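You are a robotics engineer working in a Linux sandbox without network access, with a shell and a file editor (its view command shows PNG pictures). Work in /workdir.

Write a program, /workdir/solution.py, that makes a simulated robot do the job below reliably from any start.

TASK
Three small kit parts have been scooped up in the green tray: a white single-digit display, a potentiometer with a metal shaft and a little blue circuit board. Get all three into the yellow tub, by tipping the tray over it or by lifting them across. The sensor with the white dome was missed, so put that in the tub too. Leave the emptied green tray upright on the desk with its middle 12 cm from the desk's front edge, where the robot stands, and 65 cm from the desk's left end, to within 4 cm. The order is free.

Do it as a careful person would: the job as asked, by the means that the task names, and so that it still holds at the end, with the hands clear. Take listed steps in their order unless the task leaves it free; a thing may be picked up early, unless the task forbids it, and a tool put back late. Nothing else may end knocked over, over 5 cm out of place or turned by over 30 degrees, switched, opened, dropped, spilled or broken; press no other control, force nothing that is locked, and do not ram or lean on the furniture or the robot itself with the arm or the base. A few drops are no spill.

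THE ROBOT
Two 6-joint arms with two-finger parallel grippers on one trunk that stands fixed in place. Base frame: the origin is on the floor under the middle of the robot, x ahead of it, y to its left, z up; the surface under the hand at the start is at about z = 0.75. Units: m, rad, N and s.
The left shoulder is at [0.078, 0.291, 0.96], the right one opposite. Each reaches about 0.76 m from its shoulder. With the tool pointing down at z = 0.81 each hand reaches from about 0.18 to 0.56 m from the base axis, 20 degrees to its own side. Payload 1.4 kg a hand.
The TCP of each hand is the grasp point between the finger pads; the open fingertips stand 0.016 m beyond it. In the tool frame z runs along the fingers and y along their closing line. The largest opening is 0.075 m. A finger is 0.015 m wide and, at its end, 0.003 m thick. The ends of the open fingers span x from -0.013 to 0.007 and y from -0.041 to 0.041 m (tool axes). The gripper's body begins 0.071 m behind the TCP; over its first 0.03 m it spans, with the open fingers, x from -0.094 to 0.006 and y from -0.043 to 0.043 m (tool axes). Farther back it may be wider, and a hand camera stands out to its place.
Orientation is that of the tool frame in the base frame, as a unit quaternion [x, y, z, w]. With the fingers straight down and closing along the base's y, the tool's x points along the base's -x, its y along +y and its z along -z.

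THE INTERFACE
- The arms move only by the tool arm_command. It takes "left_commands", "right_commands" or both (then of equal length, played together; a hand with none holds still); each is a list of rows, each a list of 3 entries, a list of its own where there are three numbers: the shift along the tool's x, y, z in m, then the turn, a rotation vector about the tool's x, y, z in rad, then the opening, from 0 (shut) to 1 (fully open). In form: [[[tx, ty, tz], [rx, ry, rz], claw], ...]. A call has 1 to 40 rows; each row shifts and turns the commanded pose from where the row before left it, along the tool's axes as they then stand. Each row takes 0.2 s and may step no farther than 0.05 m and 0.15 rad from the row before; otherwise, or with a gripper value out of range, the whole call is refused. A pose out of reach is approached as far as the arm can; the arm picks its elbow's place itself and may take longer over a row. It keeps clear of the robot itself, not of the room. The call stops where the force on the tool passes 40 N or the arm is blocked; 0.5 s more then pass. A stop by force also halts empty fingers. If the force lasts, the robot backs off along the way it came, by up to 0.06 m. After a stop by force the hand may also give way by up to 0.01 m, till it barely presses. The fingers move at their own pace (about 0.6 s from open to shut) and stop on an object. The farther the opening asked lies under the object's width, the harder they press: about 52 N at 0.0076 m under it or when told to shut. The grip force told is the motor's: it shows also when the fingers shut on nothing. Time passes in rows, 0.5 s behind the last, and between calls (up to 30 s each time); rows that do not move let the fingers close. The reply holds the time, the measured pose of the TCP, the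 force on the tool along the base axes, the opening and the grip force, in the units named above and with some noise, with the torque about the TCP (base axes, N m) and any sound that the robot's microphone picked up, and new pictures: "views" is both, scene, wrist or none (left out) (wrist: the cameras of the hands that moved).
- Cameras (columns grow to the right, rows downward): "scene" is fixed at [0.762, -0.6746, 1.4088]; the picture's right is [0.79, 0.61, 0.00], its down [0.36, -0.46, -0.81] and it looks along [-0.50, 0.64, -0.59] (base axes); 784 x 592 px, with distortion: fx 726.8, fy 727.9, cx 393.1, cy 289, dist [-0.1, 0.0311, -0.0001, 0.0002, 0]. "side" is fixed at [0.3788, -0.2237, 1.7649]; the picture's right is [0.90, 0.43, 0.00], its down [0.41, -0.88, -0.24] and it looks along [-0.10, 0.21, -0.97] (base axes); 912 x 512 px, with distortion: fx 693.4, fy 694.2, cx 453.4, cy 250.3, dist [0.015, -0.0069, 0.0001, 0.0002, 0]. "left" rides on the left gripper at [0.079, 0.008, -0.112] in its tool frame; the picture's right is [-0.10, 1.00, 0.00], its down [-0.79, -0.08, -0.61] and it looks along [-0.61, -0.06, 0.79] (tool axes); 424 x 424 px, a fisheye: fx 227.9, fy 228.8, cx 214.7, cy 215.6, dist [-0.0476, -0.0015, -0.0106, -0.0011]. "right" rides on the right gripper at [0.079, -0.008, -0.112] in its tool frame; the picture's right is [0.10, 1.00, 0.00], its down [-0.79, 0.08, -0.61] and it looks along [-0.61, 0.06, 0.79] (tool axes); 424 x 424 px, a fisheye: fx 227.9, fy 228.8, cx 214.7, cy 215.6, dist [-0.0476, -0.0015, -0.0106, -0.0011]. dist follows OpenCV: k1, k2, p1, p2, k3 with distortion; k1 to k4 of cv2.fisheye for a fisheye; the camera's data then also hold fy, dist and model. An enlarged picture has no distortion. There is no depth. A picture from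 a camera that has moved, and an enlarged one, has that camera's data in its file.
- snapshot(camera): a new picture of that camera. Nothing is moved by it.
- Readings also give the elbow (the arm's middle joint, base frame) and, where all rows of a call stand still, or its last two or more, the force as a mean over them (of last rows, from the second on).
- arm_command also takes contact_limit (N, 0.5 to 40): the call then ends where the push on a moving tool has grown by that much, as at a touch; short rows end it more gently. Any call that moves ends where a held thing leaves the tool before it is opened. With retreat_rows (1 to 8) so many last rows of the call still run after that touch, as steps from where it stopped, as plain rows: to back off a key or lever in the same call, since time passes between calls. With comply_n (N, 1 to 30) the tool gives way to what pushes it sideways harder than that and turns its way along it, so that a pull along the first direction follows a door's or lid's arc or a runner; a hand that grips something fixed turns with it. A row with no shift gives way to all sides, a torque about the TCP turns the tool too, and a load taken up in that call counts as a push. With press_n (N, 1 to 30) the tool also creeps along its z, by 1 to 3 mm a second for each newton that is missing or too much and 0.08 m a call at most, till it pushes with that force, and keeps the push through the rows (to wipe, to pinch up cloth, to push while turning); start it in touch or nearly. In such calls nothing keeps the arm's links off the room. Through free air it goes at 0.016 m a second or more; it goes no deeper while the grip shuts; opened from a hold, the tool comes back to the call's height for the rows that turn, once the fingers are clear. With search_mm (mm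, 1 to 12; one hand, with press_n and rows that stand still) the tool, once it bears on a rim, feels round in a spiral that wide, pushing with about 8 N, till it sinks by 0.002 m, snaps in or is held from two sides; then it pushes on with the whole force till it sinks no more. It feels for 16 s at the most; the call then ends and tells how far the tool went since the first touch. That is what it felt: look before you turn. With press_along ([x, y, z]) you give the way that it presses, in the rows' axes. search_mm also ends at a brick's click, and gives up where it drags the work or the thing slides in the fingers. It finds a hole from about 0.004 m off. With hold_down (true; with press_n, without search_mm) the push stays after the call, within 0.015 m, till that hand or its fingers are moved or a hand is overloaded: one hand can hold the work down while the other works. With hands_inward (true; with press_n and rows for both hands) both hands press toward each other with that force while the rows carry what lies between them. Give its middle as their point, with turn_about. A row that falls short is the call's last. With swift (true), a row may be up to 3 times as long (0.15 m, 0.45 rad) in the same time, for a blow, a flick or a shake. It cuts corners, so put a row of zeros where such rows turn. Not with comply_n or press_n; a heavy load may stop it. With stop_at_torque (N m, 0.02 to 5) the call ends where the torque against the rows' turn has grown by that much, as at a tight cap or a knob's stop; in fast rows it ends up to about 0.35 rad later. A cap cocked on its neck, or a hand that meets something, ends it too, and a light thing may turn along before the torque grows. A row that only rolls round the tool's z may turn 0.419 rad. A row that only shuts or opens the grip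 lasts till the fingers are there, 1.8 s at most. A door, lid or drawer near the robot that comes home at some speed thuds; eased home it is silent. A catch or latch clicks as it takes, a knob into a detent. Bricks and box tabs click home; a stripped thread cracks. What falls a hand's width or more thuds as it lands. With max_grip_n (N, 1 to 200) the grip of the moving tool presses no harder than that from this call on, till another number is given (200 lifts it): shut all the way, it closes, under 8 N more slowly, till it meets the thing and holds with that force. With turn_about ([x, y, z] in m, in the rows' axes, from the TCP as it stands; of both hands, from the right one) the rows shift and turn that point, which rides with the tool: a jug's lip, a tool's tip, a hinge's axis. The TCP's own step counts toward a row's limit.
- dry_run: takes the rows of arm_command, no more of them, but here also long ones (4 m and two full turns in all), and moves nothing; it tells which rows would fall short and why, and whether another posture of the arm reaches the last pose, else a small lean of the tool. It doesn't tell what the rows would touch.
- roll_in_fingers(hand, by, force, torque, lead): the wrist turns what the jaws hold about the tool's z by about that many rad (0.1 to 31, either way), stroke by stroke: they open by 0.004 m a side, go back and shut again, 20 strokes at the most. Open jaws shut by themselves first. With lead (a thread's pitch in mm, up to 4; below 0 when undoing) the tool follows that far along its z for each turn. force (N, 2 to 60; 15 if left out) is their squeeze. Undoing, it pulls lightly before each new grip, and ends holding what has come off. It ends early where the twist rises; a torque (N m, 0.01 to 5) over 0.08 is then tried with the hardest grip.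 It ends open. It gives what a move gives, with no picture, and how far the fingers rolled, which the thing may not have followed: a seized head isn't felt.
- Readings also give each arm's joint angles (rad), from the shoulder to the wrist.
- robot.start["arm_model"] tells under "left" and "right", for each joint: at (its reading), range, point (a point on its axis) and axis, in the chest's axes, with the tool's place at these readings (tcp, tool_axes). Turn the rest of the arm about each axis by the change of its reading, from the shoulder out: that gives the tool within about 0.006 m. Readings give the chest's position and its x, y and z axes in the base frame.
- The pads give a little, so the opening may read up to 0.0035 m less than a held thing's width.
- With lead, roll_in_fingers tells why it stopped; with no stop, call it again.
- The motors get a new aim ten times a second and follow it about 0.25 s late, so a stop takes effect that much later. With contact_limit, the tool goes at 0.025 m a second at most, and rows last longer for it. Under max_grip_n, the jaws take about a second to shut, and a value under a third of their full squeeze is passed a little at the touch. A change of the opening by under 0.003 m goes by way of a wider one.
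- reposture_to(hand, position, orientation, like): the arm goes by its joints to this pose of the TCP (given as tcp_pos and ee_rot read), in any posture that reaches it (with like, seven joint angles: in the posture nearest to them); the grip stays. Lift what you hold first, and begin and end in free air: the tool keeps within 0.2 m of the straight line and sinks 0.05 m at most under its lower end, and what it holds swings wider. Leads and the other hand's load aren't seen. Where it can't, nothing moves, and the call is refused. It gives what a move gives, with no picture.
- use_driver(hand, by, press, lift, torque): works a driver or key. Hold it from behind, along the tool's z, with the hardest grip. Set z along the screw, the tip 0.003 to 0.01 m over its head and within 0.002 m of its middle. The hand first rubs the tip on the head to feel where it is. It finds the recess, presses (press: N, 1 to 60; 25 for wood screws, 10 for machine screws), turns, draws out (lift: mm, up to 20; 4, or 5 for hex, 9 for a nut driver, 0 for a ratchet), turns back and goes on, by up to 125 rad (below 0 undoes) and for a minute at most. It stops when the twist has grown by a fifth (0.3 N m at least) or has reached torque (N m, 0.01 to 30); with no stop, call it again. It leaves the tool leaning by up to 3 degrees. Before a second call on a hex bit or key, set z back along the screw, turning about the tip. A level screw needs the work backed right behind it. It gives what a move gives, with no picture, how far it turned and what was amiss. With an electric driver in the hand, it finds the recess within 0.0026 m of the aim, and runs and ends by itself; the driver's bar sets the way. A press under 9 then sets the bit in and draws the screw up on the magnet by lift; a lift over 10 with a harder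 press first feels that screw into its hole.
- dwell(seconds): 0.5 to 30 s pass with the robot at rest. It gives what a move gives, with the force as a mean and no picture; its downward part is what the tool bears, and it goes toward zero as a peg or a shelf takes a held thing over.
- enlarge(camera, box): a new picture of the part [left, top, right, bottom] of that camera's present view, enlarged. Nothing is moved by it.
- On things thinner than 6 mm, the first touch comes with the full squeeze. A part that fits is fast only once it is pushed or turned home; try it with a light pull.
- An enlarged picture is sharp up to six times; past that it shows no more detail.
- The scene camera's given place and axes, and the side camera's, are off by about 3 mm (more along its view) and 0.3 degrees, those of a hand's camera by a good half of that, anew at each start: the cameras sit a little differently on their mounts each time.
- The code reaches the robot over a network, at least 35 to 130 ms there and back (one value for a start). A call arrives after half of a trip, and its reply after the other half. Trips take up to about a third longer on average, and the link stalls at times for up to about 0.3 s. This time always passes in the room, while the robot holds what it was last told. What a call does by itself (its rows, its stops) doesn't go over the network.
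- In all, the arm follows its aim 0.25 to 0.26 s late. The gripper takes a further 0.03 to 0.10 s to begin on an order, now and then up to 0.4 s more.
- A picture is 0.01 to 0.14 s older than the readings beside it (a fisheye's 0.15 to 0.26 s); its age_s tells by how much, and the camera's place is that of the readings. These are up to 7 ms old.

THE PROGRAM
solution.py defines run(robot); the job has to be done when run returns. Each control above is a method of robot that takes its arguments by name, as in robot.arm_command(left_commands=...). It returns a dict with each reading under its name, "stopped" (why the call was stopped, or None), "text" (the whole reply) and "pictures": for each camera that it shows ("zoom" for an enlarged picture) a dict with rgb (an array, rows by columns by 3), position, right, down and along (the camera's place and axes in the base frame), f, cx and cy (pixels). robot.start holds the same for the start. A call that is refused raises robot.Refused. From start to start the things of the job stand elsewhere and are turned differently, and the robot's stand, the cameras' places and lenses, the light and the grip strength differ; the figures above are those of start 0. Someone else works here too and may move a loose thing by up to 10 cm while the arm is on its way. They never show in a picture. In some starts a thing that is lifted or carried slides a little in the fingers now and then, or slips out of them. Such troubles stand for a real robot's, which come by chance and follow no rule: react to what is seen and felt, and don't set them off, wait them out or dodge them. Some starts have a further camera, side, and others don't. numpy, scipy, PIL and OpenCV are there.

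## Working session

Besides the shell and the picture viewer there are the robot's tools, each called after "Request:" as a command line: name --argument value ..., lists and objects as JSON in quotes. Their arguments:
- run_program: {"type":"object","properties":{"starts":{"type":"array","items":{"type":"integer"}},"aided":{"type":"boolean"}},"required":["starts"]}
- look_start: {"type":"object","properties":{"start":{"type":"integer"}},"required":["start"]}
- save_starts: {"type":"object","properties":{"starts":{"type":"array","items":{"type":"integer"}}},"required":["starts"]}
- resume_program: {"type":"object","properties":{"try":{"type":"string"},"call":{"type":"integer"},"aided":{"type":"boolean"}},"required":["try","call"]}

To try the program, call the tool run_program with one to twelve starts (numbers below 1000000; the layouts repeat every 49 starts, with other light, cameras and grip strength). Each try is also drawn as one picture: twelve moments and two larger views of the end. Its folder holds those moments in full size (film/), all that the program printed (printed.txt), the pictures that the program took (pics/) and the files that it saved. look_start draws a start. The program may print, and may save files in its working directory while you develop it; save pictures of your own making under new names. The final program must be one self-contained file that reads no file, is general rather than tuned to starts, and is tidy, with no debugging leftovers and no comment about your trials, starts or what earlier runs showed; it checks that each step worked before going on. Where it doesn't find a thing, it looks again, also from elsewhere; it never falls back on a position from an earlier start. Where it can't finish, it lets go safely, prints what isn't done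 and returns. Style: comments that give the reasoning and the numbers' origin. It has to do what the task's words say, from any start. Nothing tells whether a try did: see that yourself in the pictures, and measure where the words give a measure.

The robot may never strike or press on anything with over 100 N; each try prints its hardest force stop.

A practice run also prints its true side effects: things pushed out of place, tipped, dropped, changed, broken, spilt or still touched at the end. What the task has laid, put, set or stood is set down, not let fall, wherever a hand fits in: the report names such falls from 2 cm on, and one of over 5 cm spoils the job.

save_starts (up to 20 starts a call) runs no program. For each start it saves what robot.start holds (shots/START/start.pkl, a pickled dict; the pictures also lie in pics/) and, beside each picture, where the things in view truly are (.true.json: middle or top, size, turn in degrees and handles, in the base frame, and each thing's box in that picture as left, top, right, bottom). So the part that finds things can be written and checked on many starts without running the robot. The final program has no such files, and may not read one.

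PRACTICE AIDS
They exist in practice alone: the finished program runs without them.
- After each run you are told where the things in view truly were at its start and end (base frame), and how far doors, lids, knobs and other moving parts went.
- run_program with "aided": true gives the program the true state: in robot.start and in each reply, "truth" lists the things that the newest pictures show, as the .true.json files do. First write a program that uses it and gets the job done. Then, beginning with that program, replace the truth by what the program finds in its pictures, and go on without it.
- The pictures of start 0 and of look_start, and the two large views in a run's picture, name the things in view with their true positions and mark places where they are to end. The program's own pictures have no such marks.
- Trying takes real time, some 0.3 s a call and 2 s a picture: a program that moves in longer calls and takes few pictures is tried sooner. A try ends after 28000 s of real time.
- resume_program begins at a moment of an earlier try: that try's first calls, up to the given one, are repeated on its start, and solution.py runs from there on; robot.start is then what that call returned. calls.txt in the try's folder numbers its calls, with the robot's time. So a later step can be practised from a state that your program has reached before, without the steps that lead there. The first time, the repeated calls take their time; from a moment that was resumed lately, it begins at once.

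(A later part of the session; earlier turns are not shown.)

```bash
cd /workdir; cat src/head.txt; cat src/b_arm.py
```

```text
"""Move the kit parts and the motion sensor into the yellow tub, and set the green tray in
its place on the desk.

The tray is carried to its place first, by one wall, and the parts are then lifted across one
at a time. Everything is found in pictures: roughly from the fixed cameras, then closely
from the hand that is to take it. Since the arms' readings are some degrees off, each close
look at a thing of known shape also corrects a model of that arm's error. Every step ends
with a check; after a trouble the hands are cleared, the desk is looked over again and the
first step that is still needed is tried anew. Units are m, rad and N, in the base frame.
"""

from a_geom import *


# ---------------------------------------------------------------- arms

# A finger's outline, measured from pictures of it: along the tool's z, where its slanted
# edge lies in x and how thick it is. Its straight edge runs along x = 0.006.
STATIONS = [-0.060, -0.050, -0.035, 0.0, 0.0145]
SLANTED_EDGE = [-0.095, -0.090, -0.055, -0.018, -0.006]
THICKNESS = [0.025, 0.021, 0.017, 0.006, 0.003]


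class Trouble(Exception):
    """A step did not work; the job looks again and tries anew."""


class Chain:
    """One arm's kinematics in closed form, from the model that the robot gives.

    The joints are a swivel, three parallel ones (shoulder, elbow, wrist pitch), the
    wrist's yaw and the tool's roll; the third of the seven readings never changes.
    """

    JOINTS = [0, 1, 3, 4, 5, 6]
    # Near a straight elbow the arm cannot be steered finely, and the force reckoned from
    # the motors is unsound and can stop it in free air. This much bend costs 7 mm of reach.
    LEAST_BEND = 0.33

    def __init__(self, model, chest):
        self.at = np.array(model['at'])[self.JOINTS]
        self.low, self.high = np.array(model['range'])[self.JOINTS].T
        self.points = np.array(model['point'])[self.JOINTS] + chest
        self.axes = np.array(model['axis'])[self.JOINTS]
        self.axes /= np.linalg.norm(self.axes, axis=1, keepdims=True)
        self.tcp = np.array(model['tcp']) + chest
        self.tool = Rotation.from_matrix(np.transpose(model['tool_axes'])).as_matrix()
        self.base, self.shoulder, elbow, pitch, yaw, roll = self.points
        along = self.tool[:, 2]
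        wrist = roll + along * dot(yaw - roll, along)
        self.wrist_to_tcp = (self.tcp - wrist) @ self.tool
        self.upper, self.fore, self.neck = np.linalg.norm(
            [elbow - self.shoulder, pitch - elbow, wrist - pitch], axis=1)
        self.zero = self._angles(self.tcp, self.tool)
        side = np.cross(UP, heading(self.zero[0]))
        natural = [UP, side, side, side, np.cross(wrist - pitch, side), along]
        self.signs = np.sign(dot(self.axes, np.array(natural)))
        self.low[2] = self.at[2] - self.zero[2] + self.LEAST_BEND

    def _angles(self, place, axes, least_bend=0.0):
        wrist = place - axes @ self.wrist_to_tcp - self.base
        swivel = np.arctan2(wrist[..., 1], wrist[..., 0])
        outward, along = heading(swivel), axes[..., 2]
        side = np.cross(UP, outward)
        pitch = np.arctan2(dot(along, outward), along[..., 2]) % (2 * np.pi)
        neck = outward * np.sin(pitch)[..., None] + UP * np.cos(pitch)[..., None]
        joint, shoulder = wrist - self.neck * neck, self.shoulder - self.base
        out = dot(joint, outward) - np.hypot(*shoulder[:2])
        up = joint[..., 2] - shoulder[2]
        squares, product = self.upper ** 2 + self.fore ** 2, 2 * self.upper * self.fore
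        out = np.minimum(out, np.sqrt(abs(squares + product * np.cos(least_bend) - up ** 2)))
        bend = np.arccos(np.clip((out ** 2 + up ** 2 - squares) / product, -1, 1))
        lean = np.arctan2(out, up) - np.arctan2(self.fore * np.sin(bend),
                                                self.upper + self.fore * np.cos(bend))
        across = np.cross(side, neck)
        yaw = np.arcsin(np.clip(dot(along, side), -1, 1))
        roll = np.arctan2(dot(np.cross(across, axes[..., 0]), along), dot(across, axes[..., 0]))
        return np.stack([swivel, lean, bend, pitch - lean - bend, yaw, roll], -1)

    def inverse(self, place, axes, error):
        """Readings for tool poses, if the joints truly stand `error` beyond them. A pose
        that is too far away keeps its height and is drawn in toward the shoulder."""
        angles = self._angles(place, axes, self.LEAST_BEND + 0.02 + error[2])
        middle = (self.low + self.high) / 2
        return middle + wrap(self.at + self.signs * (angles - self.zero) - error - middle)

    def bend(self, joints):
        return np.maximum(joints[..., 2] - self.at[2] + self.zero[2], 0.1)

    def forward(self, joints):
        place, axes = self.tcp, self.tool
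        for index in reversed(range(6)):
            turn = rot(np.multiply.outer(joints[..., index] - self.at[index], self.axes[index]))
            place = self.points[index] + dot(turn, (place - self.points[index])[..., None, :])
            axes = turn @ axes
        return place, axes


class Arm:
    """Moves one hand in true coordinates, in spite of friction and of wrong readings."""

    FULL_OPENING = 0.075
    # Friction holds each joint this far (rad) behind its aim, as aims and readings show.
    # The shoulder's grows with its load: by so much for each metre that the arm spans.
    FRICTION, FRICTION_BY_SPAN = np.array([0.003, 0.003, 0.006, 0.005, 0.005, 0.005]), 0.021
    # The readings err by an offset in each joint and a shift of the whole arm. These are
    # the likely sizes, which make up the 2 to 6 degrees that a hand is said to be off.
    LIKELY_ERROR = np.r_[np.radians([1.2, 1.2, 1.2, 3.5, 3.5, 4.0]), 0.010, 0.010, 0.010]
    # A fingertip's outline as its camera sees it: tool axes, y from the face of the pad.
    TIP_OUTLINE = np.array([(-19.1, 0, -1.4), (-5.6, 0, 14.2), (5.7, 0, 14.1),
                            (5.9, 2.4, 14.6), (4.6, 6.4, -1.4)]) / 1000

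    def __init__(self, robot, side):
        self.robot, self.side = robot, side
        self.outward = 1 if side == 'left' else -1
        self.reading = robot.start
        self.chain = Chain(robot.start['arm_model'][side], robot.start['chest position'])
        self.error, self.sightings = np.zeros(9), []
        self.aim = self.joints
        self.sense = np.zeros(6)
        self.opening = self.width
        self.eye = View(robot.start['pictures'][side])
        place, axes = self.read_pose
        self.eye.move(axes.T, -place, place)
        self.eye_error = np.zeros(3)

    @property
    def read_pose(self):
        return (np.array(self.reading[f'{self.side}_tcp_pos']),
                Rotation.from_quat(self.reading[f'{self.side}_ee_rot']).as_matrix())

    @property
    def joints(self):
        return np.array(self.reading[f'{self.side}_joint angles'])[Chain.JOINTS]

    @property
    def width(self):
        return self.reading[f'{self.side}_width']

    @property
    def pose(self):
        """Where the tool truly is, as far as the error has been learnt."""
        place, axes = self.read_pose
        turn, shift = self._correction(self.joints, self.error)
        return place + shift, turn @ axes

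    def bearing(self, point):
        return np.arctan2(point[1] - self.chain.base[1], point[0] - self.chain.base[0])

    def span(self, point):
        return np.linalg.norm((point - self.chain.base)[:2])

    def _correction(self, joints, error):
        (read_place, place), (read_axes, axes) = self.chain.forward(
            np.array([joints, joints + error[:6]]))
        return axes @ read_axes.T, place + error[6:] - read_place

    def learn(self, turn, shift, doubt):
        """Take in that the tool truly lies turned and shifted by this much from `pose`."""
        known_turn, known_shift = self._correction(self.joints, self.error)
        self.sightings.append((self.joints, turn @ known_turn, known_shift + shift, doubt))

        def misfit(error):
            parts = [error / self.LIKELY_ERROR]
            for joints, seen_turn, seen_shift, sigma in self.sightings:
                model_turn, model_shift = self._correction(joints, error)
                parts.append(np.r_[rotvec(model_turn @ seen_turn.T),
                                   model_shift - seen_shift] / sigma)
            return np.concatenate(parts)

        self.error = least_squares(misfit, self.error, x_scale=self.LIKELY_ERROR, max_nfev=4).x

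    def solve(self, place, axes):
        """Joint readings for true poses, as near as the joints' ranges allow."""
        joints = self.chain.inverse(place - self.error[6:], axes, self.error[:6])
        return np.clip(joints, self.chain.low, self.chain.high)

    def spare(self, place, axes):
        """How far (rad) all joints are from their limits at true poses."""
        joints = self.solve(place, axes)
        return np.minimum(joints - self.chain.low, self.chain.high - joints).min(-1)

    def reaches(self, place, axes):
        """Whether poses leave the joints enough to spare for leading and settling them."""
        return self.spare(place, axes) > 0.09

    def poses(self, joints):
        place, axes = self.chain.forward(joints + self.error[:6])
        return place + self.error[6:], axes

    def _send(self, aims, **options):
        """Command these joint angles, one row each."""
        aims = np.clip(aims, self.chain.low - 0.05 * (np.arange(6) == 2), self.chain.high)
        for first in range(0, len(aims), 40):
            places, axes = self.chain.forward(np.vstack([self.aim, aims[first:first + 40]]))
            rows = [[((places[k + 1] - places[k]) @ axes[k]).tolist(),
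                     rotvec(axes[k].T @ axes[k + 1]).tolist(),
                     min(self.opening / self.FULL_OPENING, 1.0)] for k in range(len(places) - 1)]
            self.reading = self.robot.arm_command(**{f'{self.side}_commands': rows}, **options)
            self.aim = aims[first + len(rows) - 1]
            if self.reading['stopped']:
                # After a stop the robot aims at the pose that it reads.
                self.aim, self.sense = self.joints, np.zeros(6)
                raise Trouble(f"the {self.side} arm was stopped: {self.reading['stopped']}")

    def follow(self, path, speed=0.18):
        """Go along a path of joint angles, gently at both ends, leading each joint by
        its friction. `speed` is the top speed in m/s; 1 rad of turning counts as 0.3 m."""
        places, axes = self.chain.forward(path)
        turns = np.linalg.norm(rotvec(np.swapaxes(axes[:-1], 1, 2) @ axes[1:]), axis=1)
        # Almost straight, the elbow turns fast for little way, which reads as a large force.
        elbow = 0.04 * abs(np.diff(np.log(self.chain.bend(path))))
        steps = np.max([np.linalg.norm(np.diff(places, axis=0), axis=1), 0.3 * turns, elbow], 0)
        covered = np.r_[0, np.cumsum(steps + 1e-9)]
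        marks = [0.0]
        while marks[-1] < covered[-1]:
            to_end = min(marks[-1], covered[-1] - marks[-1])
            marks.append(marks[-1] + min(0.2 * speed, 0.003 + 0.6 * to_end))
        targets = np.stack([np.interp(marks, covered, column) for column in path.T], -1)
        aims = [self.aim]
        for change, target in zip(np.diff(targets, axis=0), targets[1:]):
            self.sense = np.clip(self.sense + change / 0.002, -1, 1)
            aims += self._steps(aims[-1], target + self.sense * self._friction(target))
        self._send(aims[1:])

    def _friction(self, joints):
        span = self.span(self.chain.forward(joints)[0])
        return self.FRICTION + self.FRICTION_BY_SPAN * span * (np.arange(6) == 1)

    def anchor(self):
        """Rows are relative, so the record of the aim drifts. In free air the readings
        tell where it must be."""
        self.aim = self.joints + self.sense * self._friction(self.joints)

    def _steps(self, first, last):
        """Rows from one aim to the next, within a row's limits of 0.05 m and 0.15 rad."""
        places, axes = self.chain.forward(np.array([first, last]))
        size = max(np.linalg.norm(places[1] - places[0]) / 0.045,
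                   np.linalg.norm(rotvec(axes[0].T @ axes[1])) / 0.135)
        return list(np.linspace(first, last, int(size) + 2)[1:])

    def way(self, first, last):
        """Joint angles from one posture to another. The tool goes evenly in height, span
        and bearing, which keeps it off its own shoulder; where some of that is out of
        reach, the joints go evenly instead."""
        places, axes = self.poses(np.array([first, last]))
        swing = UP * (self.bearing(places[1]) - self.bearing(places[0]))
        near, far = places[0] - self.chain.base, (places[1] - self.chain.base) @ rot(swing)
        turn = rotvec(axes[0].T @ rot(-swing) @ axes[1])
        length = max(np.linalg.norm(places[1] - places[0]), 0.3 * abs(last - first).max())
        shares = np.linspace(0, 1, int(length / 0.006) + 3)[:, None]
        swings = rot(shares * swing)
        between = (self.chain.base + dot(swings, (near + shares * (far - near))[:, None]),
                   swings @ axes[0] @ rot(shares * turn))
        path = self.solve(*between)
        if self.spare(*between)[1:-1].all() and abs(np.diff(path, axis=0)).max() < 0.25:
            return path
        return first + shares * (last - first)

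    def glide(self, place, axes, speed=0.06):
        self.follow(self.way(self.joints, self.solve(place, axes)), speed)

    def rise(self, height):
        """Go straight up. After a touch the aim may lie far under its record, so this goes
        on until the readings confirm the height."""
        place, axes = self.pose
        for _ in range(4):
            if self.pose[0][2] > height - 0.01:
                break
            self.glide(np.r_[place[:2], height], axes)
            self.anchor()

    def _missing(self, place, axes):
        """The turns of the joints that would bring the tool to a pose. A wrong angle counts
        by what it does over the hand's length, 0.2 m."""
        places, turned = self.poses(self.joints + 1e-4 * np.eye(7, 6, -1))
        rates = np.c_[places[1:] - places[0], 0.2 * rotvec(turned[1:] @ turned[0].T)] / 1e-4
        at, now = self.pose
        off = np.r_[place - at, 0.2 * rotvec(axes @ now.T)]
        # Near a straight elbow the joints would have to turn far for the last millimetre,
        # so what gains under 4 cm a radian is left undone.
        reluctance = np.full(6, 0.04)
        for _ in range(2):
            missing = np.linalg.solve(rates @ rates.T + np.diag(reluctance ** 2), rates @ off)
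            # Turning back, the shoulder would jump across its wide band of friction, so
            # the other joints make up for it.
            if missing[1] * self.sense[1] < 0:
                reluctance[1] = 10.0
        return missing / max(1, abs(missing).max() / 0.03)

    def settle(self, place, axes, within=0.0015, tries=3):
        """Work off what friction has left; tells how far off the tool still is."""
        for _ in range(tries):
            if np.linalg.norm(self.pose[0] - place) < within:
                break
            missing = self._missing(place, axes)
            # A joint that must turn back first has to cross its band of friction.
            turning = (abs(missing) > 0.0015) & (missing * self.sense <= 0)
            sense = np.where(turning, 0.7 * np.sign(missing), self.sense)
            step = 0.8 * missing + (sense - self.sense) * self._friction(self.joints)
            self.sense = sense
            self._send([self.aim + step / 2, self.aim + step])
        return np.linalg.norm(self.pose[0] - place)

    def fingers(self, opening, **options):
        """Open or shut; five rows of 0.2 s cover the jaws' delay and their travel."""
        self.opening = opening
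        # A thing that shifts between the closing jaws stops the call, but not the jaws.
        for _ in range(3):
            with suppress(Trouble):
                self._send([self.aim] * 5, **options)
                break
        return self.width

    def camera(self, place, axes):
        """The hand camera's model for a pose of the tool."""
        view = copy(self.eye)
        view.move(axes, place, np.zeros(3))
        return view

    def look(self, point=None, radius=None):
        """A picture from the hand: the whole view, or enlarged round a point."""
        # A picture is up to 0.26 s old, so the arm first rests for longer than that.
        self.reading = self.robot.dwell(seconds=0.5)
        box = None if point is None else self.camera(*self.pose).box_around(point, radius)
        view = take_picture(self.robot, self.side, box)
        turn, shift = self._correction(self.joints, self.error)
        view.move(turn, shift + self.pose[1] @ self.eye_error, self.read_pose[0])
        view.hand = self._shadow(view)
        return view

    def _shadow(self, view):
        """The pixels in which the hand itself shows, with 2 mm to spare."""
        place, axes = self.pose
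        rays = view.rays(np.moveaxis(np.indices(view.size[::-1] // 2)[::-1], 0, -1) * 2) @ axes
        eye = (view.position - place) @ axes
        hand = rays[..., 2] < 0.05
        for z in np.linspace(-0.1, 0.016, 40):
            x, y, _ = np.moveaxis(eye + rays * (z - eye[2]) / np.maximum(rays[..., 2:], 0.05), -1, 0)
            if z < STATIONS[0]:
                hand |= (x < 0.016) & (abs(y) < 0.055)
            else:
                hand |= ((x < 0.008) & (x > np.interp(z, STATIONS, SLANTED_EDGE) - 0.002)
                         & (abs(y) > self.width / 2 - 0.002)
                         & (abs(y) < self.width / 2 + np.interp(z, STATIONS, THICKNESS) + 0.002))
        return cv2.resize(np.float32(hand), view.size)

    def check_eye(self):
        """The camera sits up to 5 mm off its given place on the hand. Where the open
        fingertips show in its picture tells by how much."""
        place, axes = self.pose
        view = self.look(place + 0.012 * axes[:, 2], 0.048)
        view.move(axes.T, -place, place)
        light = ndimage.gaussian_filter(np.log(view.rgb.mean(-1) + 8), 0.5)
        shares = np.linspace(0.04, 0.96, 12)[:, None, None]
        edges = np.diff(self.TIP_OUTLINE, axis=0)
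        points = (self.TIP_OUTLINE[:-1] + shares * edges + [0, self.width / 2, 0]).reshape(-1, 3)
        points, edges = (np.vstack([one, one * [1, -1, 1]])
                         for one in (points, np.tile(edges, (len(shares), 1))))
        normals = np.cross(edges, points - view.position)
        normals /= np.linalg.norm(normals, axis=1, keepdims=True)
        # Along the line of sight a shift shows less, so the steps are longer that way.
        sight = points.mean(0) - view.position
        sight /= np.linalg.norm(sight)
        directions = np.array([np.cross([0, 1, 0], sight), [0, 1, 0], 2 * sight])
        shift = np.zeros(3)
        for step, count in ((0.0008, 7), (0.0002, 4)):
            steps = step * np.arange(-count, count + 1)
            shifts = shift + np.stack(grid(steps, steps, steps[2:-2]), -1) @ directions
            inside, outside = (view.sample(light, points - shifts[:, None] + side * normals)
                               for side in (-0.0005, 0.0005))
            contrast = np.tanh(2 * abs(inside - outside)).mean(1)
            shift = shifts[contrast.argmax()]
        if contrast.max() > 0.45:
            self.eye_error = self.eye_error + shift
            self.eye.position = view.position + shift
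        return contrast.max() > 0.45
```

```bash
cd /workdir; cat src/c_desk.py src/c_sensor.py
```

```text
from c_bins import *


# ---------------------------------------------------------------- the desk and what lies on it

class Heap:
    """Things known by the cells that they cover and a height that they stay under."""

    def __init__(self, chart, covered, top):
        self.chart, self.top = chart, top
        self.level = np.clip(chart.depth(~covered) - chart.depth(covered), -1, 1)

    def distance(self, points):
        return extruded(self.chart.read(self.level, points, 1.0), points[..., 2] - self.top)


class Part(Heap):
    """A small loose thing, known by its outline and its shades. None is over 17 mm high."""

    # The least room between it and each open finger.
    PLAY = 0.004

    def __init__(self, chart, covered, floor, shade):
        super().__init__(chart, covered, floor + 0.017)
        self.floor, self.area = floor, covered.sum() * chart.cell ** 2
        cells = chart.at(floor + 0.006)[covered]
        self.middle = cells.mean(0)
        # Each part is brightest where it is most solid: the display's body, the
        # potentiometer's can, the terminal block on the thin board.
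        self.core = np.average(cells, 0, np.clip(shade[covered], 0.03, 1))
        # Their edges run square to each other, so four times their angle is alike for all.
        slopes = (ndimage.sobel(shade, 0) + 1j * ndimage.sobel(shade, 1))[chart.grow(covered, 0.002)]
        self.yaw = np.angle(np.sum(abs(slopes) ** 2 * np.exp(4j * np.angle(slopes)))) / 4
        edge = covered & ~chart.grow(covered, -chart.cell)
        self.cloud = np.vstack([chart.at(floor + z)[edge] for z in (0.004, 0.008, 0.012)])


def find_parts(view, chart, floor, region):
    """Small things that stand out from the plain surface that fills most of a region."""
    points = chart.at(floor + 0.006)
    region = region & view.shows(points)
    if region.sum() < 100:
        return []
    colours = view.colours
    plans = [view.sample(image, points) for image in (colours.red, colours.blue, colours.shade)]
    usual = [np.median(plan[region]) for plan in plans]
    red, blue, shade = (plan - middle for plan, middle in zip(plans, usual))
    tint = unit(np.array(usual[:2]))
    # At a thing's edges the light changes by over 12 % a millimetre; a sheen has no edges.
    busy = region & (ndimage.gaussian_gradient_magnitude(shade, 0.7) > 0.12)
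    smooth = np.float32(region & ~ndimage.binary_fill_holes(chart.grow(chart.grow(busy, 0.005), -0.003)))

    def past_sheen(plan):
        sheen = ndimage.gaussian_filter(plan * smooth, 6) / (ndimage.gaussian_filter(smooth, 6) + 1e-3)
        return plan - np.maximum(sheen, 0)

    # Shade makes a surface darker and its tint deeper, so that is no sign of a thing. A
    # paler tint, another tint or more light are; the limits lie just past what stains show.
    odd = region & ((past_sheen(-red * tint[0] - blue * tint[1]) > 0.18) | (past_sheen(shade) > 0.33)
                    | (abs(red * tint[1] - blue * tint[0]) > 0.32))
    odd = ndimage.binary_fill_holes(chart.grow(chart.grow(odd, 0.002), -0.002))
    # Things that touch are told apart by their thick middles; pins and shafts are thin.
    groups = ndimage.label(odd)[0]
    depth = cv2.GaussianBlur(chart.depth(odd), (0, 0), 1.0)
    cores = [core for core in chart.peaks(depth, 0.018, 8) if core[0] > 0.0025]
    if not cores:
        return []
    remoteness = [np.where(groups == groups[tuple(np.int32(chart.index(place).round()))],
                           np.linalg.norm(chart.xy - place, axis=-1) - radius, 1.0)
                  for radius, place in cores]
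    nearest, claimed = np.argmin(remoteness, 0), np.min(remoteness, 0) < 0.02
    return [Part(chart, claimed & (nearest == index), floor, shade) for index in range(len(cores))]


def open_floor(view, container):
    """A chart round a bin, and the cells of its floor that no wall hides."""
    chart = Chart(container.middle, 0.09, 0.001)
    points = chart.at(DESK + WALL + 0.006)
    mouth = view.on_plane(view.project(points), container.middle[2])
    return chart, np.maximum(container.outside(points), container.outside(mouth) + 0.001) < -WALL


def parts_in_tray(view, tray):
    chart, region = open_floor(view, tray)
    return find_parts(view, chart, DESK + WALL, region)


def filling(view, tub):
    """How much (m^2) of the tub's floor is covered."""
    chart, region = open_floor(view, tub)
    points = chart.at(DESK + WALL + 0.006)
    covered = view.sample(np.float32(view.colours.yellow), points) < 0.5
    return np.sum(covered & region & view.shows(points)) * chart.cell ** 2


class Ground:
    """Where pictures have shown bare desk, and where the one high thing near the work, a
    whitish kit box. All else is taken for the mat and the flat packs that lie on it."""

    PACKS, BOX = DESK + 0.013, DESK + 0.039

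    def __init__(self):
        self.bare = np.zeros(WORKSPACE.xy.shape[:2], bool)
        self.box = np.zeros_like(self.bare, np.uint8)

    def add(self, view):
        colours, grow = view.colours, WORKSPACE.grow
        wood = np.float32(colours.wood | colours.green | colours.yellow)
        bare = (view.sample(wood, WORKSPACE.at(DESK)) > 0.5) & view.shows(WORKSPACE.at(DESK))
        self.bare |= grow(grow(bare, -0.015), 0.015)

    def add_box(self, view):
        """The box stands where a wide patch is white both at its foot and at its rim."""
        colours, grow = view.colours, WORKSPACE.grow
        bright = colours.light > 1.45 * np.median(colours.light[colours.wood])
        white = np.float32(ndimage.binary_fill_holes(colours.grey & bright))
        box = np.all([view.sample(white, WORKSPACE.at(z)) > 0.5 for z in (DESK, self.BOX)], 0)
        patches, count = ndimage.label(grow(grow(box & ~self.bare, -0.03), 0.03))
        for index in range(1, count + 1):
            corners = cv2.boxPoints(cv2.minAreaRect(np.argwhere(patches.T == index)))
            cv2.fillConvexPoly(self.box, np.int32(corners * 16), 1, shift=4)

    def behind_box(self, eye):
        """A place on the desk just beyond the box, as seen from `eye`, or None."""
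        cells = WORKSPACE.at(DESK)[(self.box > 0) & ~self.bare]
        if not len(cells):
            return None
        middle = np.median(cells, 0)
        return middle + 0.15 * unit((middle - eye) * [1, 1, 0])

    def newcomers(self, view, before, bins):
        """Places of small things that lie on what was bare wood, or that an earlier picture
        from the same camera did not show."""
        points, grow, now = WORKSPACE.at(DESK + 0.008), WORKSPACE.grow, view.colours
        odd = grow(self.bare, -0.012) & (view.sample(np.float32(now.wood), points) < 0.5)
        if before:
            changes = [ndimage.gaussian_filter(getattr(now, name) - getattr(before.colours, name), 1.0)
                       for name in ('red', 'blue', 'shade')]
            odd |= view.sample(np.linalg.norm(changes, axis=0), points) > 0.3
        odd &= view.shows(WORKSPACE.at(DESK))
        for known in bins:
            odd &= ~grow(known.silhouette(view, WORKSPACE, DESK + 0.008), 0.004)
        groups, count = ndimage.label(grow(grow(grow(odd, 0.003), -0.006), 0.003))
        # The things cover 2 to 8 cm^2, and look up to three times as large from aslant.
        return [points[groups == index].mean(0) for index in range(1, count + 1)
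                if 1e-4 < np.sum(groups == index) * WORKSPACE.cell ** 2 < 25e-4]

    def heaps(self, free, thing=None):
        """The packs and the box, but for the cells known to be free and for the room round
        a thing that is to be taken."""
        grow = WORKSPACE.grow
        box = Heap(WORKSPACE, grow(self.box, 0.003) & ~self.bare, self.BOX)
        if thing is not None:
            free = free | (np.linalg.norm(WORKSPACE.xy - thing.middle[:2], axis=-1) < 0.035)
            # From afar the box is placed only to about 12 mm. It is taken to be that much
            # nearer, but no nearer than the corners of the largest thing, 22 mm from its middle.
            box.level -= min(0.012, WORKSPACE.read(box.level, thing.middle[None])[0] - 0.022)
        return [Heap(WORKSPACE, grow(grow(~self.bare & ~free, -0.009), 0.009), self.PACKS), box]


class Edge(namedtuple('Edge', 'inward point length')):
    """The desk's front edge: the heading that leads from it onto the desk, a point on it,
    and the length (m) over which it showed."""

    def at(self, inward, left):
        return (self.point + np.multiply.outer(inward, heading(self.inward))
                + np.multiply.outer(left, heading(self.inward + np.pi / 2)))


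def tints(view, near):
    """How much redder and how much deeper each pixel is than the wood round a place."""
    colours = view.colours
    red, blue = (ndimage.gaussian_filter(image, 1.0) for image in (colours.red, colours.blue))
    around = Chart(near, 0.15, 0.004).at(DESK)
    around = around[view.sample(np.float32(colours.wood), around) > 0.9]
    if len(around) < 50:
        return np.zeros_like(red), np.zeros_like(red)
    usual = np.median([view.sample(red, around), view.sample(blue, around)], 1)
    tint = unit(usual)
    return blue * tint[0] - red * tint[1], (red - usual[0]) * tint[0] + (blue - usual[1]) * tint[1]


def drop(profile, band):
    """By how much the mean over a band falls at each place along the first axis."""
    return ndimage.correlate1d(profile, np.repeat([1, 0, -1], [band, 1, band]) / band, 0)


def find_front(view, tray):
    """The straight line between tray and robot that best parts the desk from all else."""
    redder, deeper = tints(view, tray.middle)
    # Floor and walls are yellower than the desk by 0.06 to 0.1, and the robot is far paler.
    desk = np.clip((redder + 0.07) / 0.06, 0, 1) * np.clip((deeper + 0.25) / 0.1, 0, 1)
    back, along = np.arange(0.02, 0.6, 0.003)[:, None], np.arange(-0.6, 0.6, 0.012)[:, None]

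    def edge(inward):
        feet = np.r_[tray.middle[:2], DESK] - back * heading(inward)
        points = feet[:, None] + along * heading(inward + np.pi / 2)
        seen = ndimage.minimum_filter1d(view.shows(points), 17, 0, mode='constant')
        lengths = 0.012 * (drop(view.sample(desk, points), 8) * seen).sum(1)
        return Edge(inward, feet[lengths.argmax()], lengths.max())

    rough = max(map(edge, degrees(-72, 72, 4)), key=lambda one: one.length)
    return max(map(edge, rough.inward + degrees(-3, 3, 0.5)), key=lambda one: one.length)


def find_end(view, front, first, last):
    """How far left of the front edge's point the desk ends, or None. The wood's colour
    drifts with the light, so the end is the first sudden change along the bare front strip."""
    left = np.arange(first, last, 0.003)
    points = front.at(np.arange(0.02, 0.19, 0.005), left[:, None])
    redder, deeper = tints(view, front.at(0.15, first - 0.1))
    # Beyond the end all is yellower, paler and lighter; together that makes 5 or more.
    wooden = view.sample(redder / 0.02 + deeper / 0.05 - view.colours.shade / 0.08, points)
    hiding = ndimage.binary_dilation(view.colours.green | view.colours.yellow | (view.hand > 0), iterations=4)
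    seen = view.shows(points) & (view.sample(np.float32(hiding), points) < 0.5)
    seen &= seen.sum(1, keepdims=True) >= 10
    falls = np.nan_to_num(drop(np.ma.median(np.ma.array(wooden, mask=~seen), 1).filled(np.nan), 6))
    ends = left[(falls > 3) & (falls == ndimage.maximum_filter1d(falls, 11))]
    return ends[0] if len(ends) else None
from a_geom import *


# ---------------------------------------------------------------- the sensor

def rectangle(half_x, half_y, z, step=0.003):
    """Points round a level rectangle, and their outward normals."""
    points, normals = [], []
    for sign in (1, -1):
        for x in np.arange(step / 2, half_x, step):
            points += [(x, sign * half_y, z), (-x, sign * half_y, z)]
            normals += [(0, sign, 0)] * 2
        for y in np.arange(step / 2, half_y, step):
            points += [(sign * half_x, y, z), (sign * half_x, -y, z)]
            normals += [(sign, 0, 0)] * 2
    return np.array(points), np.array(normals, float)


def past(eye, points, half, z):
    """Whether the lines of sight to points pass outside a level rectangle at height z."""
    rays = points - eye
    return (abs(points + rays * (z - points[..., 2:]) / rays[..., 2:])[..., :2] > half).any(-1)


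class Sensor:
    """The sensor on its feet: a green board that carries a white plinth and the dome.
    Its pose is the middle of the board's top, then its yaw. Sizes are from pictures."""

    BOARD, BORDER = (0.012, 0.016), 0.0004
    PLINTH, PLINTH_TOP = 0.0114, 0.0034
    DOME, DOME_MIDDLE = 0.0112, 0.0027
    FEET, FOOT, STANCE = 0.0101, 0.002, (0.009, 0.0125)
    STANDING = DESK + 0.002 + FEET
    TURNS = degrees(0, 165, 15)
    # The least room between it and each open finger; far out, the arm strays by up to 4 mm.
    PLAY = 0.0055

    def __init__(self, pose, likeness):
        self.middle, self.yaw, self.likeness = pose[:3], pose[3], likeness

    @property
    def core(self):
        return self.middle + self.DOME_MIDDLE * UP

    @property
    def floor(self):
        return self.middle[2] - self.FEET

    @staticmethod
    def whiteness(view):
        return view.colours.grey * np.clip((view.colours.light - 40) / 30, 0, 1)

    @classmethod
    def score_turns(cls, view, places, reach, yaws):
        """For each place the best score, and the yaw that gives it."""
        scores = np.array([np.concatenate([
            cls.score(view, np.c_[some, np.full(len(some), yaw)], reach)
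            for some in np.array_split(places, len(places) // 1000 + 1)]) for yaw in yaws])
        return scores.max(0), yaws[scores.argmax(0)]

    @classmethod
    def past_top(cls, eye, points):
        """Whether neither dome nor plinth hides points from an eye, all in its own axes."""
        offsets, rays = points - cls.DOME_MIDDLE * UP, unit(points - eye)
        nearest = offsets - rays * np.maximum(dot(offsets, rays), 0)[..., None]
        return ((np.linalg.norm(nearest, axis=-1) > cls.DOME - 2e-4)
                & past(eye, points, cls.PLINTH - 1e-5, cls.PLINTH_TOP))

    @classmethod
    def edges(cls, eye):
        """The edges of board, plinth, dome and feet as eyes see them, in the sensor's own axes.
        Each is (points, the way across toward the darker side, how long each piece looks)."""
        dome = cls.DOME_MIDDLE * UP
        sight = unit(dome - eye)
        level = unit(np.cross(sight, UP))

        def rim(half_x, half_y, z):
            points, normals = rectangle(half_x, half_y, z)
            along = np.cross(np.cross(normals, UP), unit(points - eye))
            across = unit(along * np.sign(dot(along, normals))[..., None])
            return points + 0 * eye, across, cls.past_top(eye, points) * np.linalg.norm(along, axis=-1)

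        angles = degrees(-10, 190, 12.5)[:, None]
        radial = np.cos(angles) * level + np.sin(angles) * np.cross(level, sight)
        skyline = dome + cls.DOME * radial
        x, y, z, side = grid([-1, 1], [-1, 1], [-0.004, -0.0065, -0.009], [-1, 1])
        outward = side[:, None] * level
        feet = np.c_[np.c_[x, y] * cls.STANCE, z] + cls.FOOT * outward
        return [rim(*cls.BOARD, 0.0), rim(cls.PLINTH, cls.PLINTH, cls.PLINTH_TOP),
                (skyline, radial, past(eye, skyline, cls.PLINTH, cls.PLINTH_TOP) & (skyline[..., 2] > cls.PLINTH_TOP)),
                (feet, -outward, past(eye, feet, cls.BOARD, 0.0) & past(eye, feet, cls.BOARD, -0.0016))]

    @classmethod
    def score(cls, view, poses, reach, coloured=True):
        """How well the picture fits each pose, from 0 to 1: outlines that differ from what
        lies `reach` beside them, and if `coloured`, green at the board's ends and a white dome."""
        middles, axes = poses[:, None, :3], rot(poses[:, 3:] * UP)
        eye = (view.position - middles) @ axes

        def seen(image, points):
            return view.sample(image, middles + points @ np.swapaxes(axes, 1, 2))

        def mean(values, weights):
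            return (values * weights).sum(1) / (weights.sum(1) + 1)

        edges = cls.edges(eye)
        board, plinth, dome, feet = (np.tanh(2.5 * (seen(view.colours.shade, points - reach * across)
                                                    - seen(view.colours.shade, points + reach * across)))
                                     for points, across, _ in edges)
        # The plinth's sides and what lies behind the dome may be brighter or darker.
        outlined = mean(np.hstack([board, abs(plinth), abs(dome), feet]), np.hstack([edge[2] for edge in edges]))
        if not coloured:
            return outlined
        ends = np.stack(grid([-0.009, -0.006, -0.003, 0.003, 0.006, 0.009], [-0.0137, 0.0137], [0]), -1)
        green = mean(seen(np.clip(-view.colours.red / 0.3, 0, 1), ends), cls.past_top(eye, ends))
        radial = edges[2][1]
        face = cls.DOME_MIDDLE * UP + np.hstack([0.004 * radial[:, ::4], 0.008 * radial[:, 2:-2:2]])
        return seen(cls.whiteness(view), face).mean(1) * (0.6 * outlined + 0.4 * green)

    def sharpened(self, view):
        """The sensor with its edges fitted to a fraction of a pixel, or None. Its distance
        shows only in its size: 0.1 mm on each side makes 1.5 mm."""
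        axes, sight = rot(self.yaw * UP), unit(self.middle - view.position)
        edges = self.edges((view.position - self.middle)[None, None] @ axes)
        points, across, lengths = (np.concatenate([piece[0] for piece in field]) for field in zip(*edges))
        kinds = np.repeat(np.arange(4), [edge[2].size for edge in edges])
        points[kinds == 0, :2] *= 1 - self.BORDER / 2 / np.array(self.BOARD)
        shown = lengths > 0
        normals = across[shown] @ axes.T
        outline = Outline(view, self.middle, points[shown] @ axes.T, normals, np.cross(normals, sight),
                          [0.03, 0.03, 0.1, 0.02, 0.02, 0.02])
        # In red light the green is dark, so the board's white border is a bright line.
        light = ndimage.gaussian_filter(np.sqrt(np.float32(view.rgb[..., 0])), 0.7)
        # A fit at a wrong distance can match one flank, but never both.
        level = unit(np.cross(sight, UP))
        flanks = [lengths[shown] * abs(normals @ level) * (side * outline.arms @ level > 0) for side in (1, -1)]
        best_share, best = 0.3, None
        for farther in (0.0, 0.006, -0.006, 0.012, -0.012):
            outline.motion = np.r_[0, 0, 0, farther * sight]
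            for reach in (0.0012, 0.0008, 0.0005, 0.0003):
                at = partial(outline.profiles, light, reach)
                step, line = at(-0.00012) - at(0.00012), at(0.0) - (at(-0.00035) + at(0.00035)) / 2
                strength = np.nan_to_num(np.choose(kinds[shown, None], [line, step, abs(step), step]))
                matched = (outline.snap(strength, reach, 0.25) < 0.0001) * np.tanh(strength.max(1))
            whole, left, right = (matched @ weights / (weights.sum() + 1e-9)
                                  for weights in (lengths[shown], *flanks))
            share = np.sqrt(whole * min(left, right))
            if share > best_share:
                best_share, best = share, Sensor(np.r_[self.middle + outline.motion[3:],
                                                       self.yaw + outline.motion[2]], share)
        return best

    def tracked(self, view):
        """The sensor within a few millimetres of this place, or None. Between the fingers it
        lies in their shade, so only its outline counts."""
        sight = unit(self.middle - view.position)
        level = unit(np.cross(sight, UP))
        spread, pose = np.c_[[level, np.cross(level, sight)], [0, 0]], np.r_[self.middle, self.yaw]
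        for reach, scale in ((0.0007, 0.002), (0.00035, 0.0004)):
            pose, likeness = climb(lambda poses: self.score(view, poses, reach, False), pose, scale * spread, 3)
        return Sensor(pose, likeness).sharpened(view)

    @property
    def cloud(self):
        """Points on the board, the feet, the plinth and the dome."""
        turn, rise = grid(degrees(0, 337.5, 22.5), np.radians([10, 25, 45, 70]))
        dome = self.DOME * (heading(turn) * np.cos(rise)[:, None] + UP * np.sin(rise)[:, None])
        points = np.vstack([rectangle(*self.BOARD, 0.0)[0],
                            rectangle(0.010, 0.013, -0.006, 0.006)[0],
                            rectangle(0.010, 0.013, -self.FEET, 0.012)[0],
                            rectangle(self.PLINTH, self.PLINTH, self.PLINTH_TOP)[0],
                            dome + self.DOME_MIDDLE * UP])
        return self.middle + points @ rot(self.yaw * UP).T


def fit_sensor(view, near, radius, yaw=None):
    """The sensor's best pose within `radius` of a place, from an enlarged picture. If its
    yaw is given, that and its distance are kept, and only its direction is measured."""
    sight = unit(near - view.position)
    level = unit(np.cross(sight, UP))
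    directions = np.array([level, np.cross(level, sight), sight])
    steps = np.arange(-radius, radius + 1e-6, 0.002)
    places = near + np.stack(grid(steps, steps, [0.0]), -1) @ directions
    places = places[view.sample(Sensor.whiteness(view), places + 0.008 * UP) > 0.3]
    if not len(places):
        return Sensor(np.r_[near, 0], 0.0)
    free = yaw is None
    scores, yaws = Sensor.score_turns(view, places, 0.0015, Sensor.TURNS if free else np.array([yaw]))
    spread = np.diag([0.0, 0.0, 0.0, 0.1 * free])
    spread[:3, :3] = [[0.001], [0.001], [0.006 * free]] * directions
    fits = []
    for start in np.argsort(-scores)[:3]:
        pose = np.r_[places[start], yaws[start]]
        for reach, scale in ((0.0007, 1.0), (0.00035, 0.4)):
            pose, likeness = climb(lambda poses: Sensor.score(view, poses, reach), pose, scale * spread, 4)
        fits.append(Sensor(pose, likeness))
    return max(fits, key=lambda fit: fit.likeness)


def sensor_candidates(view, count):
    """Places in a whole picture that may hold the sensor, the likeliest first."""
    points = WORKSPACE.at(Sensor.STANDING)
    white = view.sample(Sensor.whiteness(view), points + 0.008 * UP)
    # The dome is white all over, and what lies round it is not.
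    spots = (cv2.blur(white, (3, 3)) > 0.6) & (cv2.blur(white, (15, 15)) < 0.8)
    scores = np.zeros_like(white)
    if spots.any():
        scores[spots] = Sensor.score_turns(view, points[spots], 0.002, Sensor.TURNS)[0]
    return [np.r_[place, Sensor.STANDING] for _, place in WORKSPACE.peaks(scores, 0.025, count)]
```

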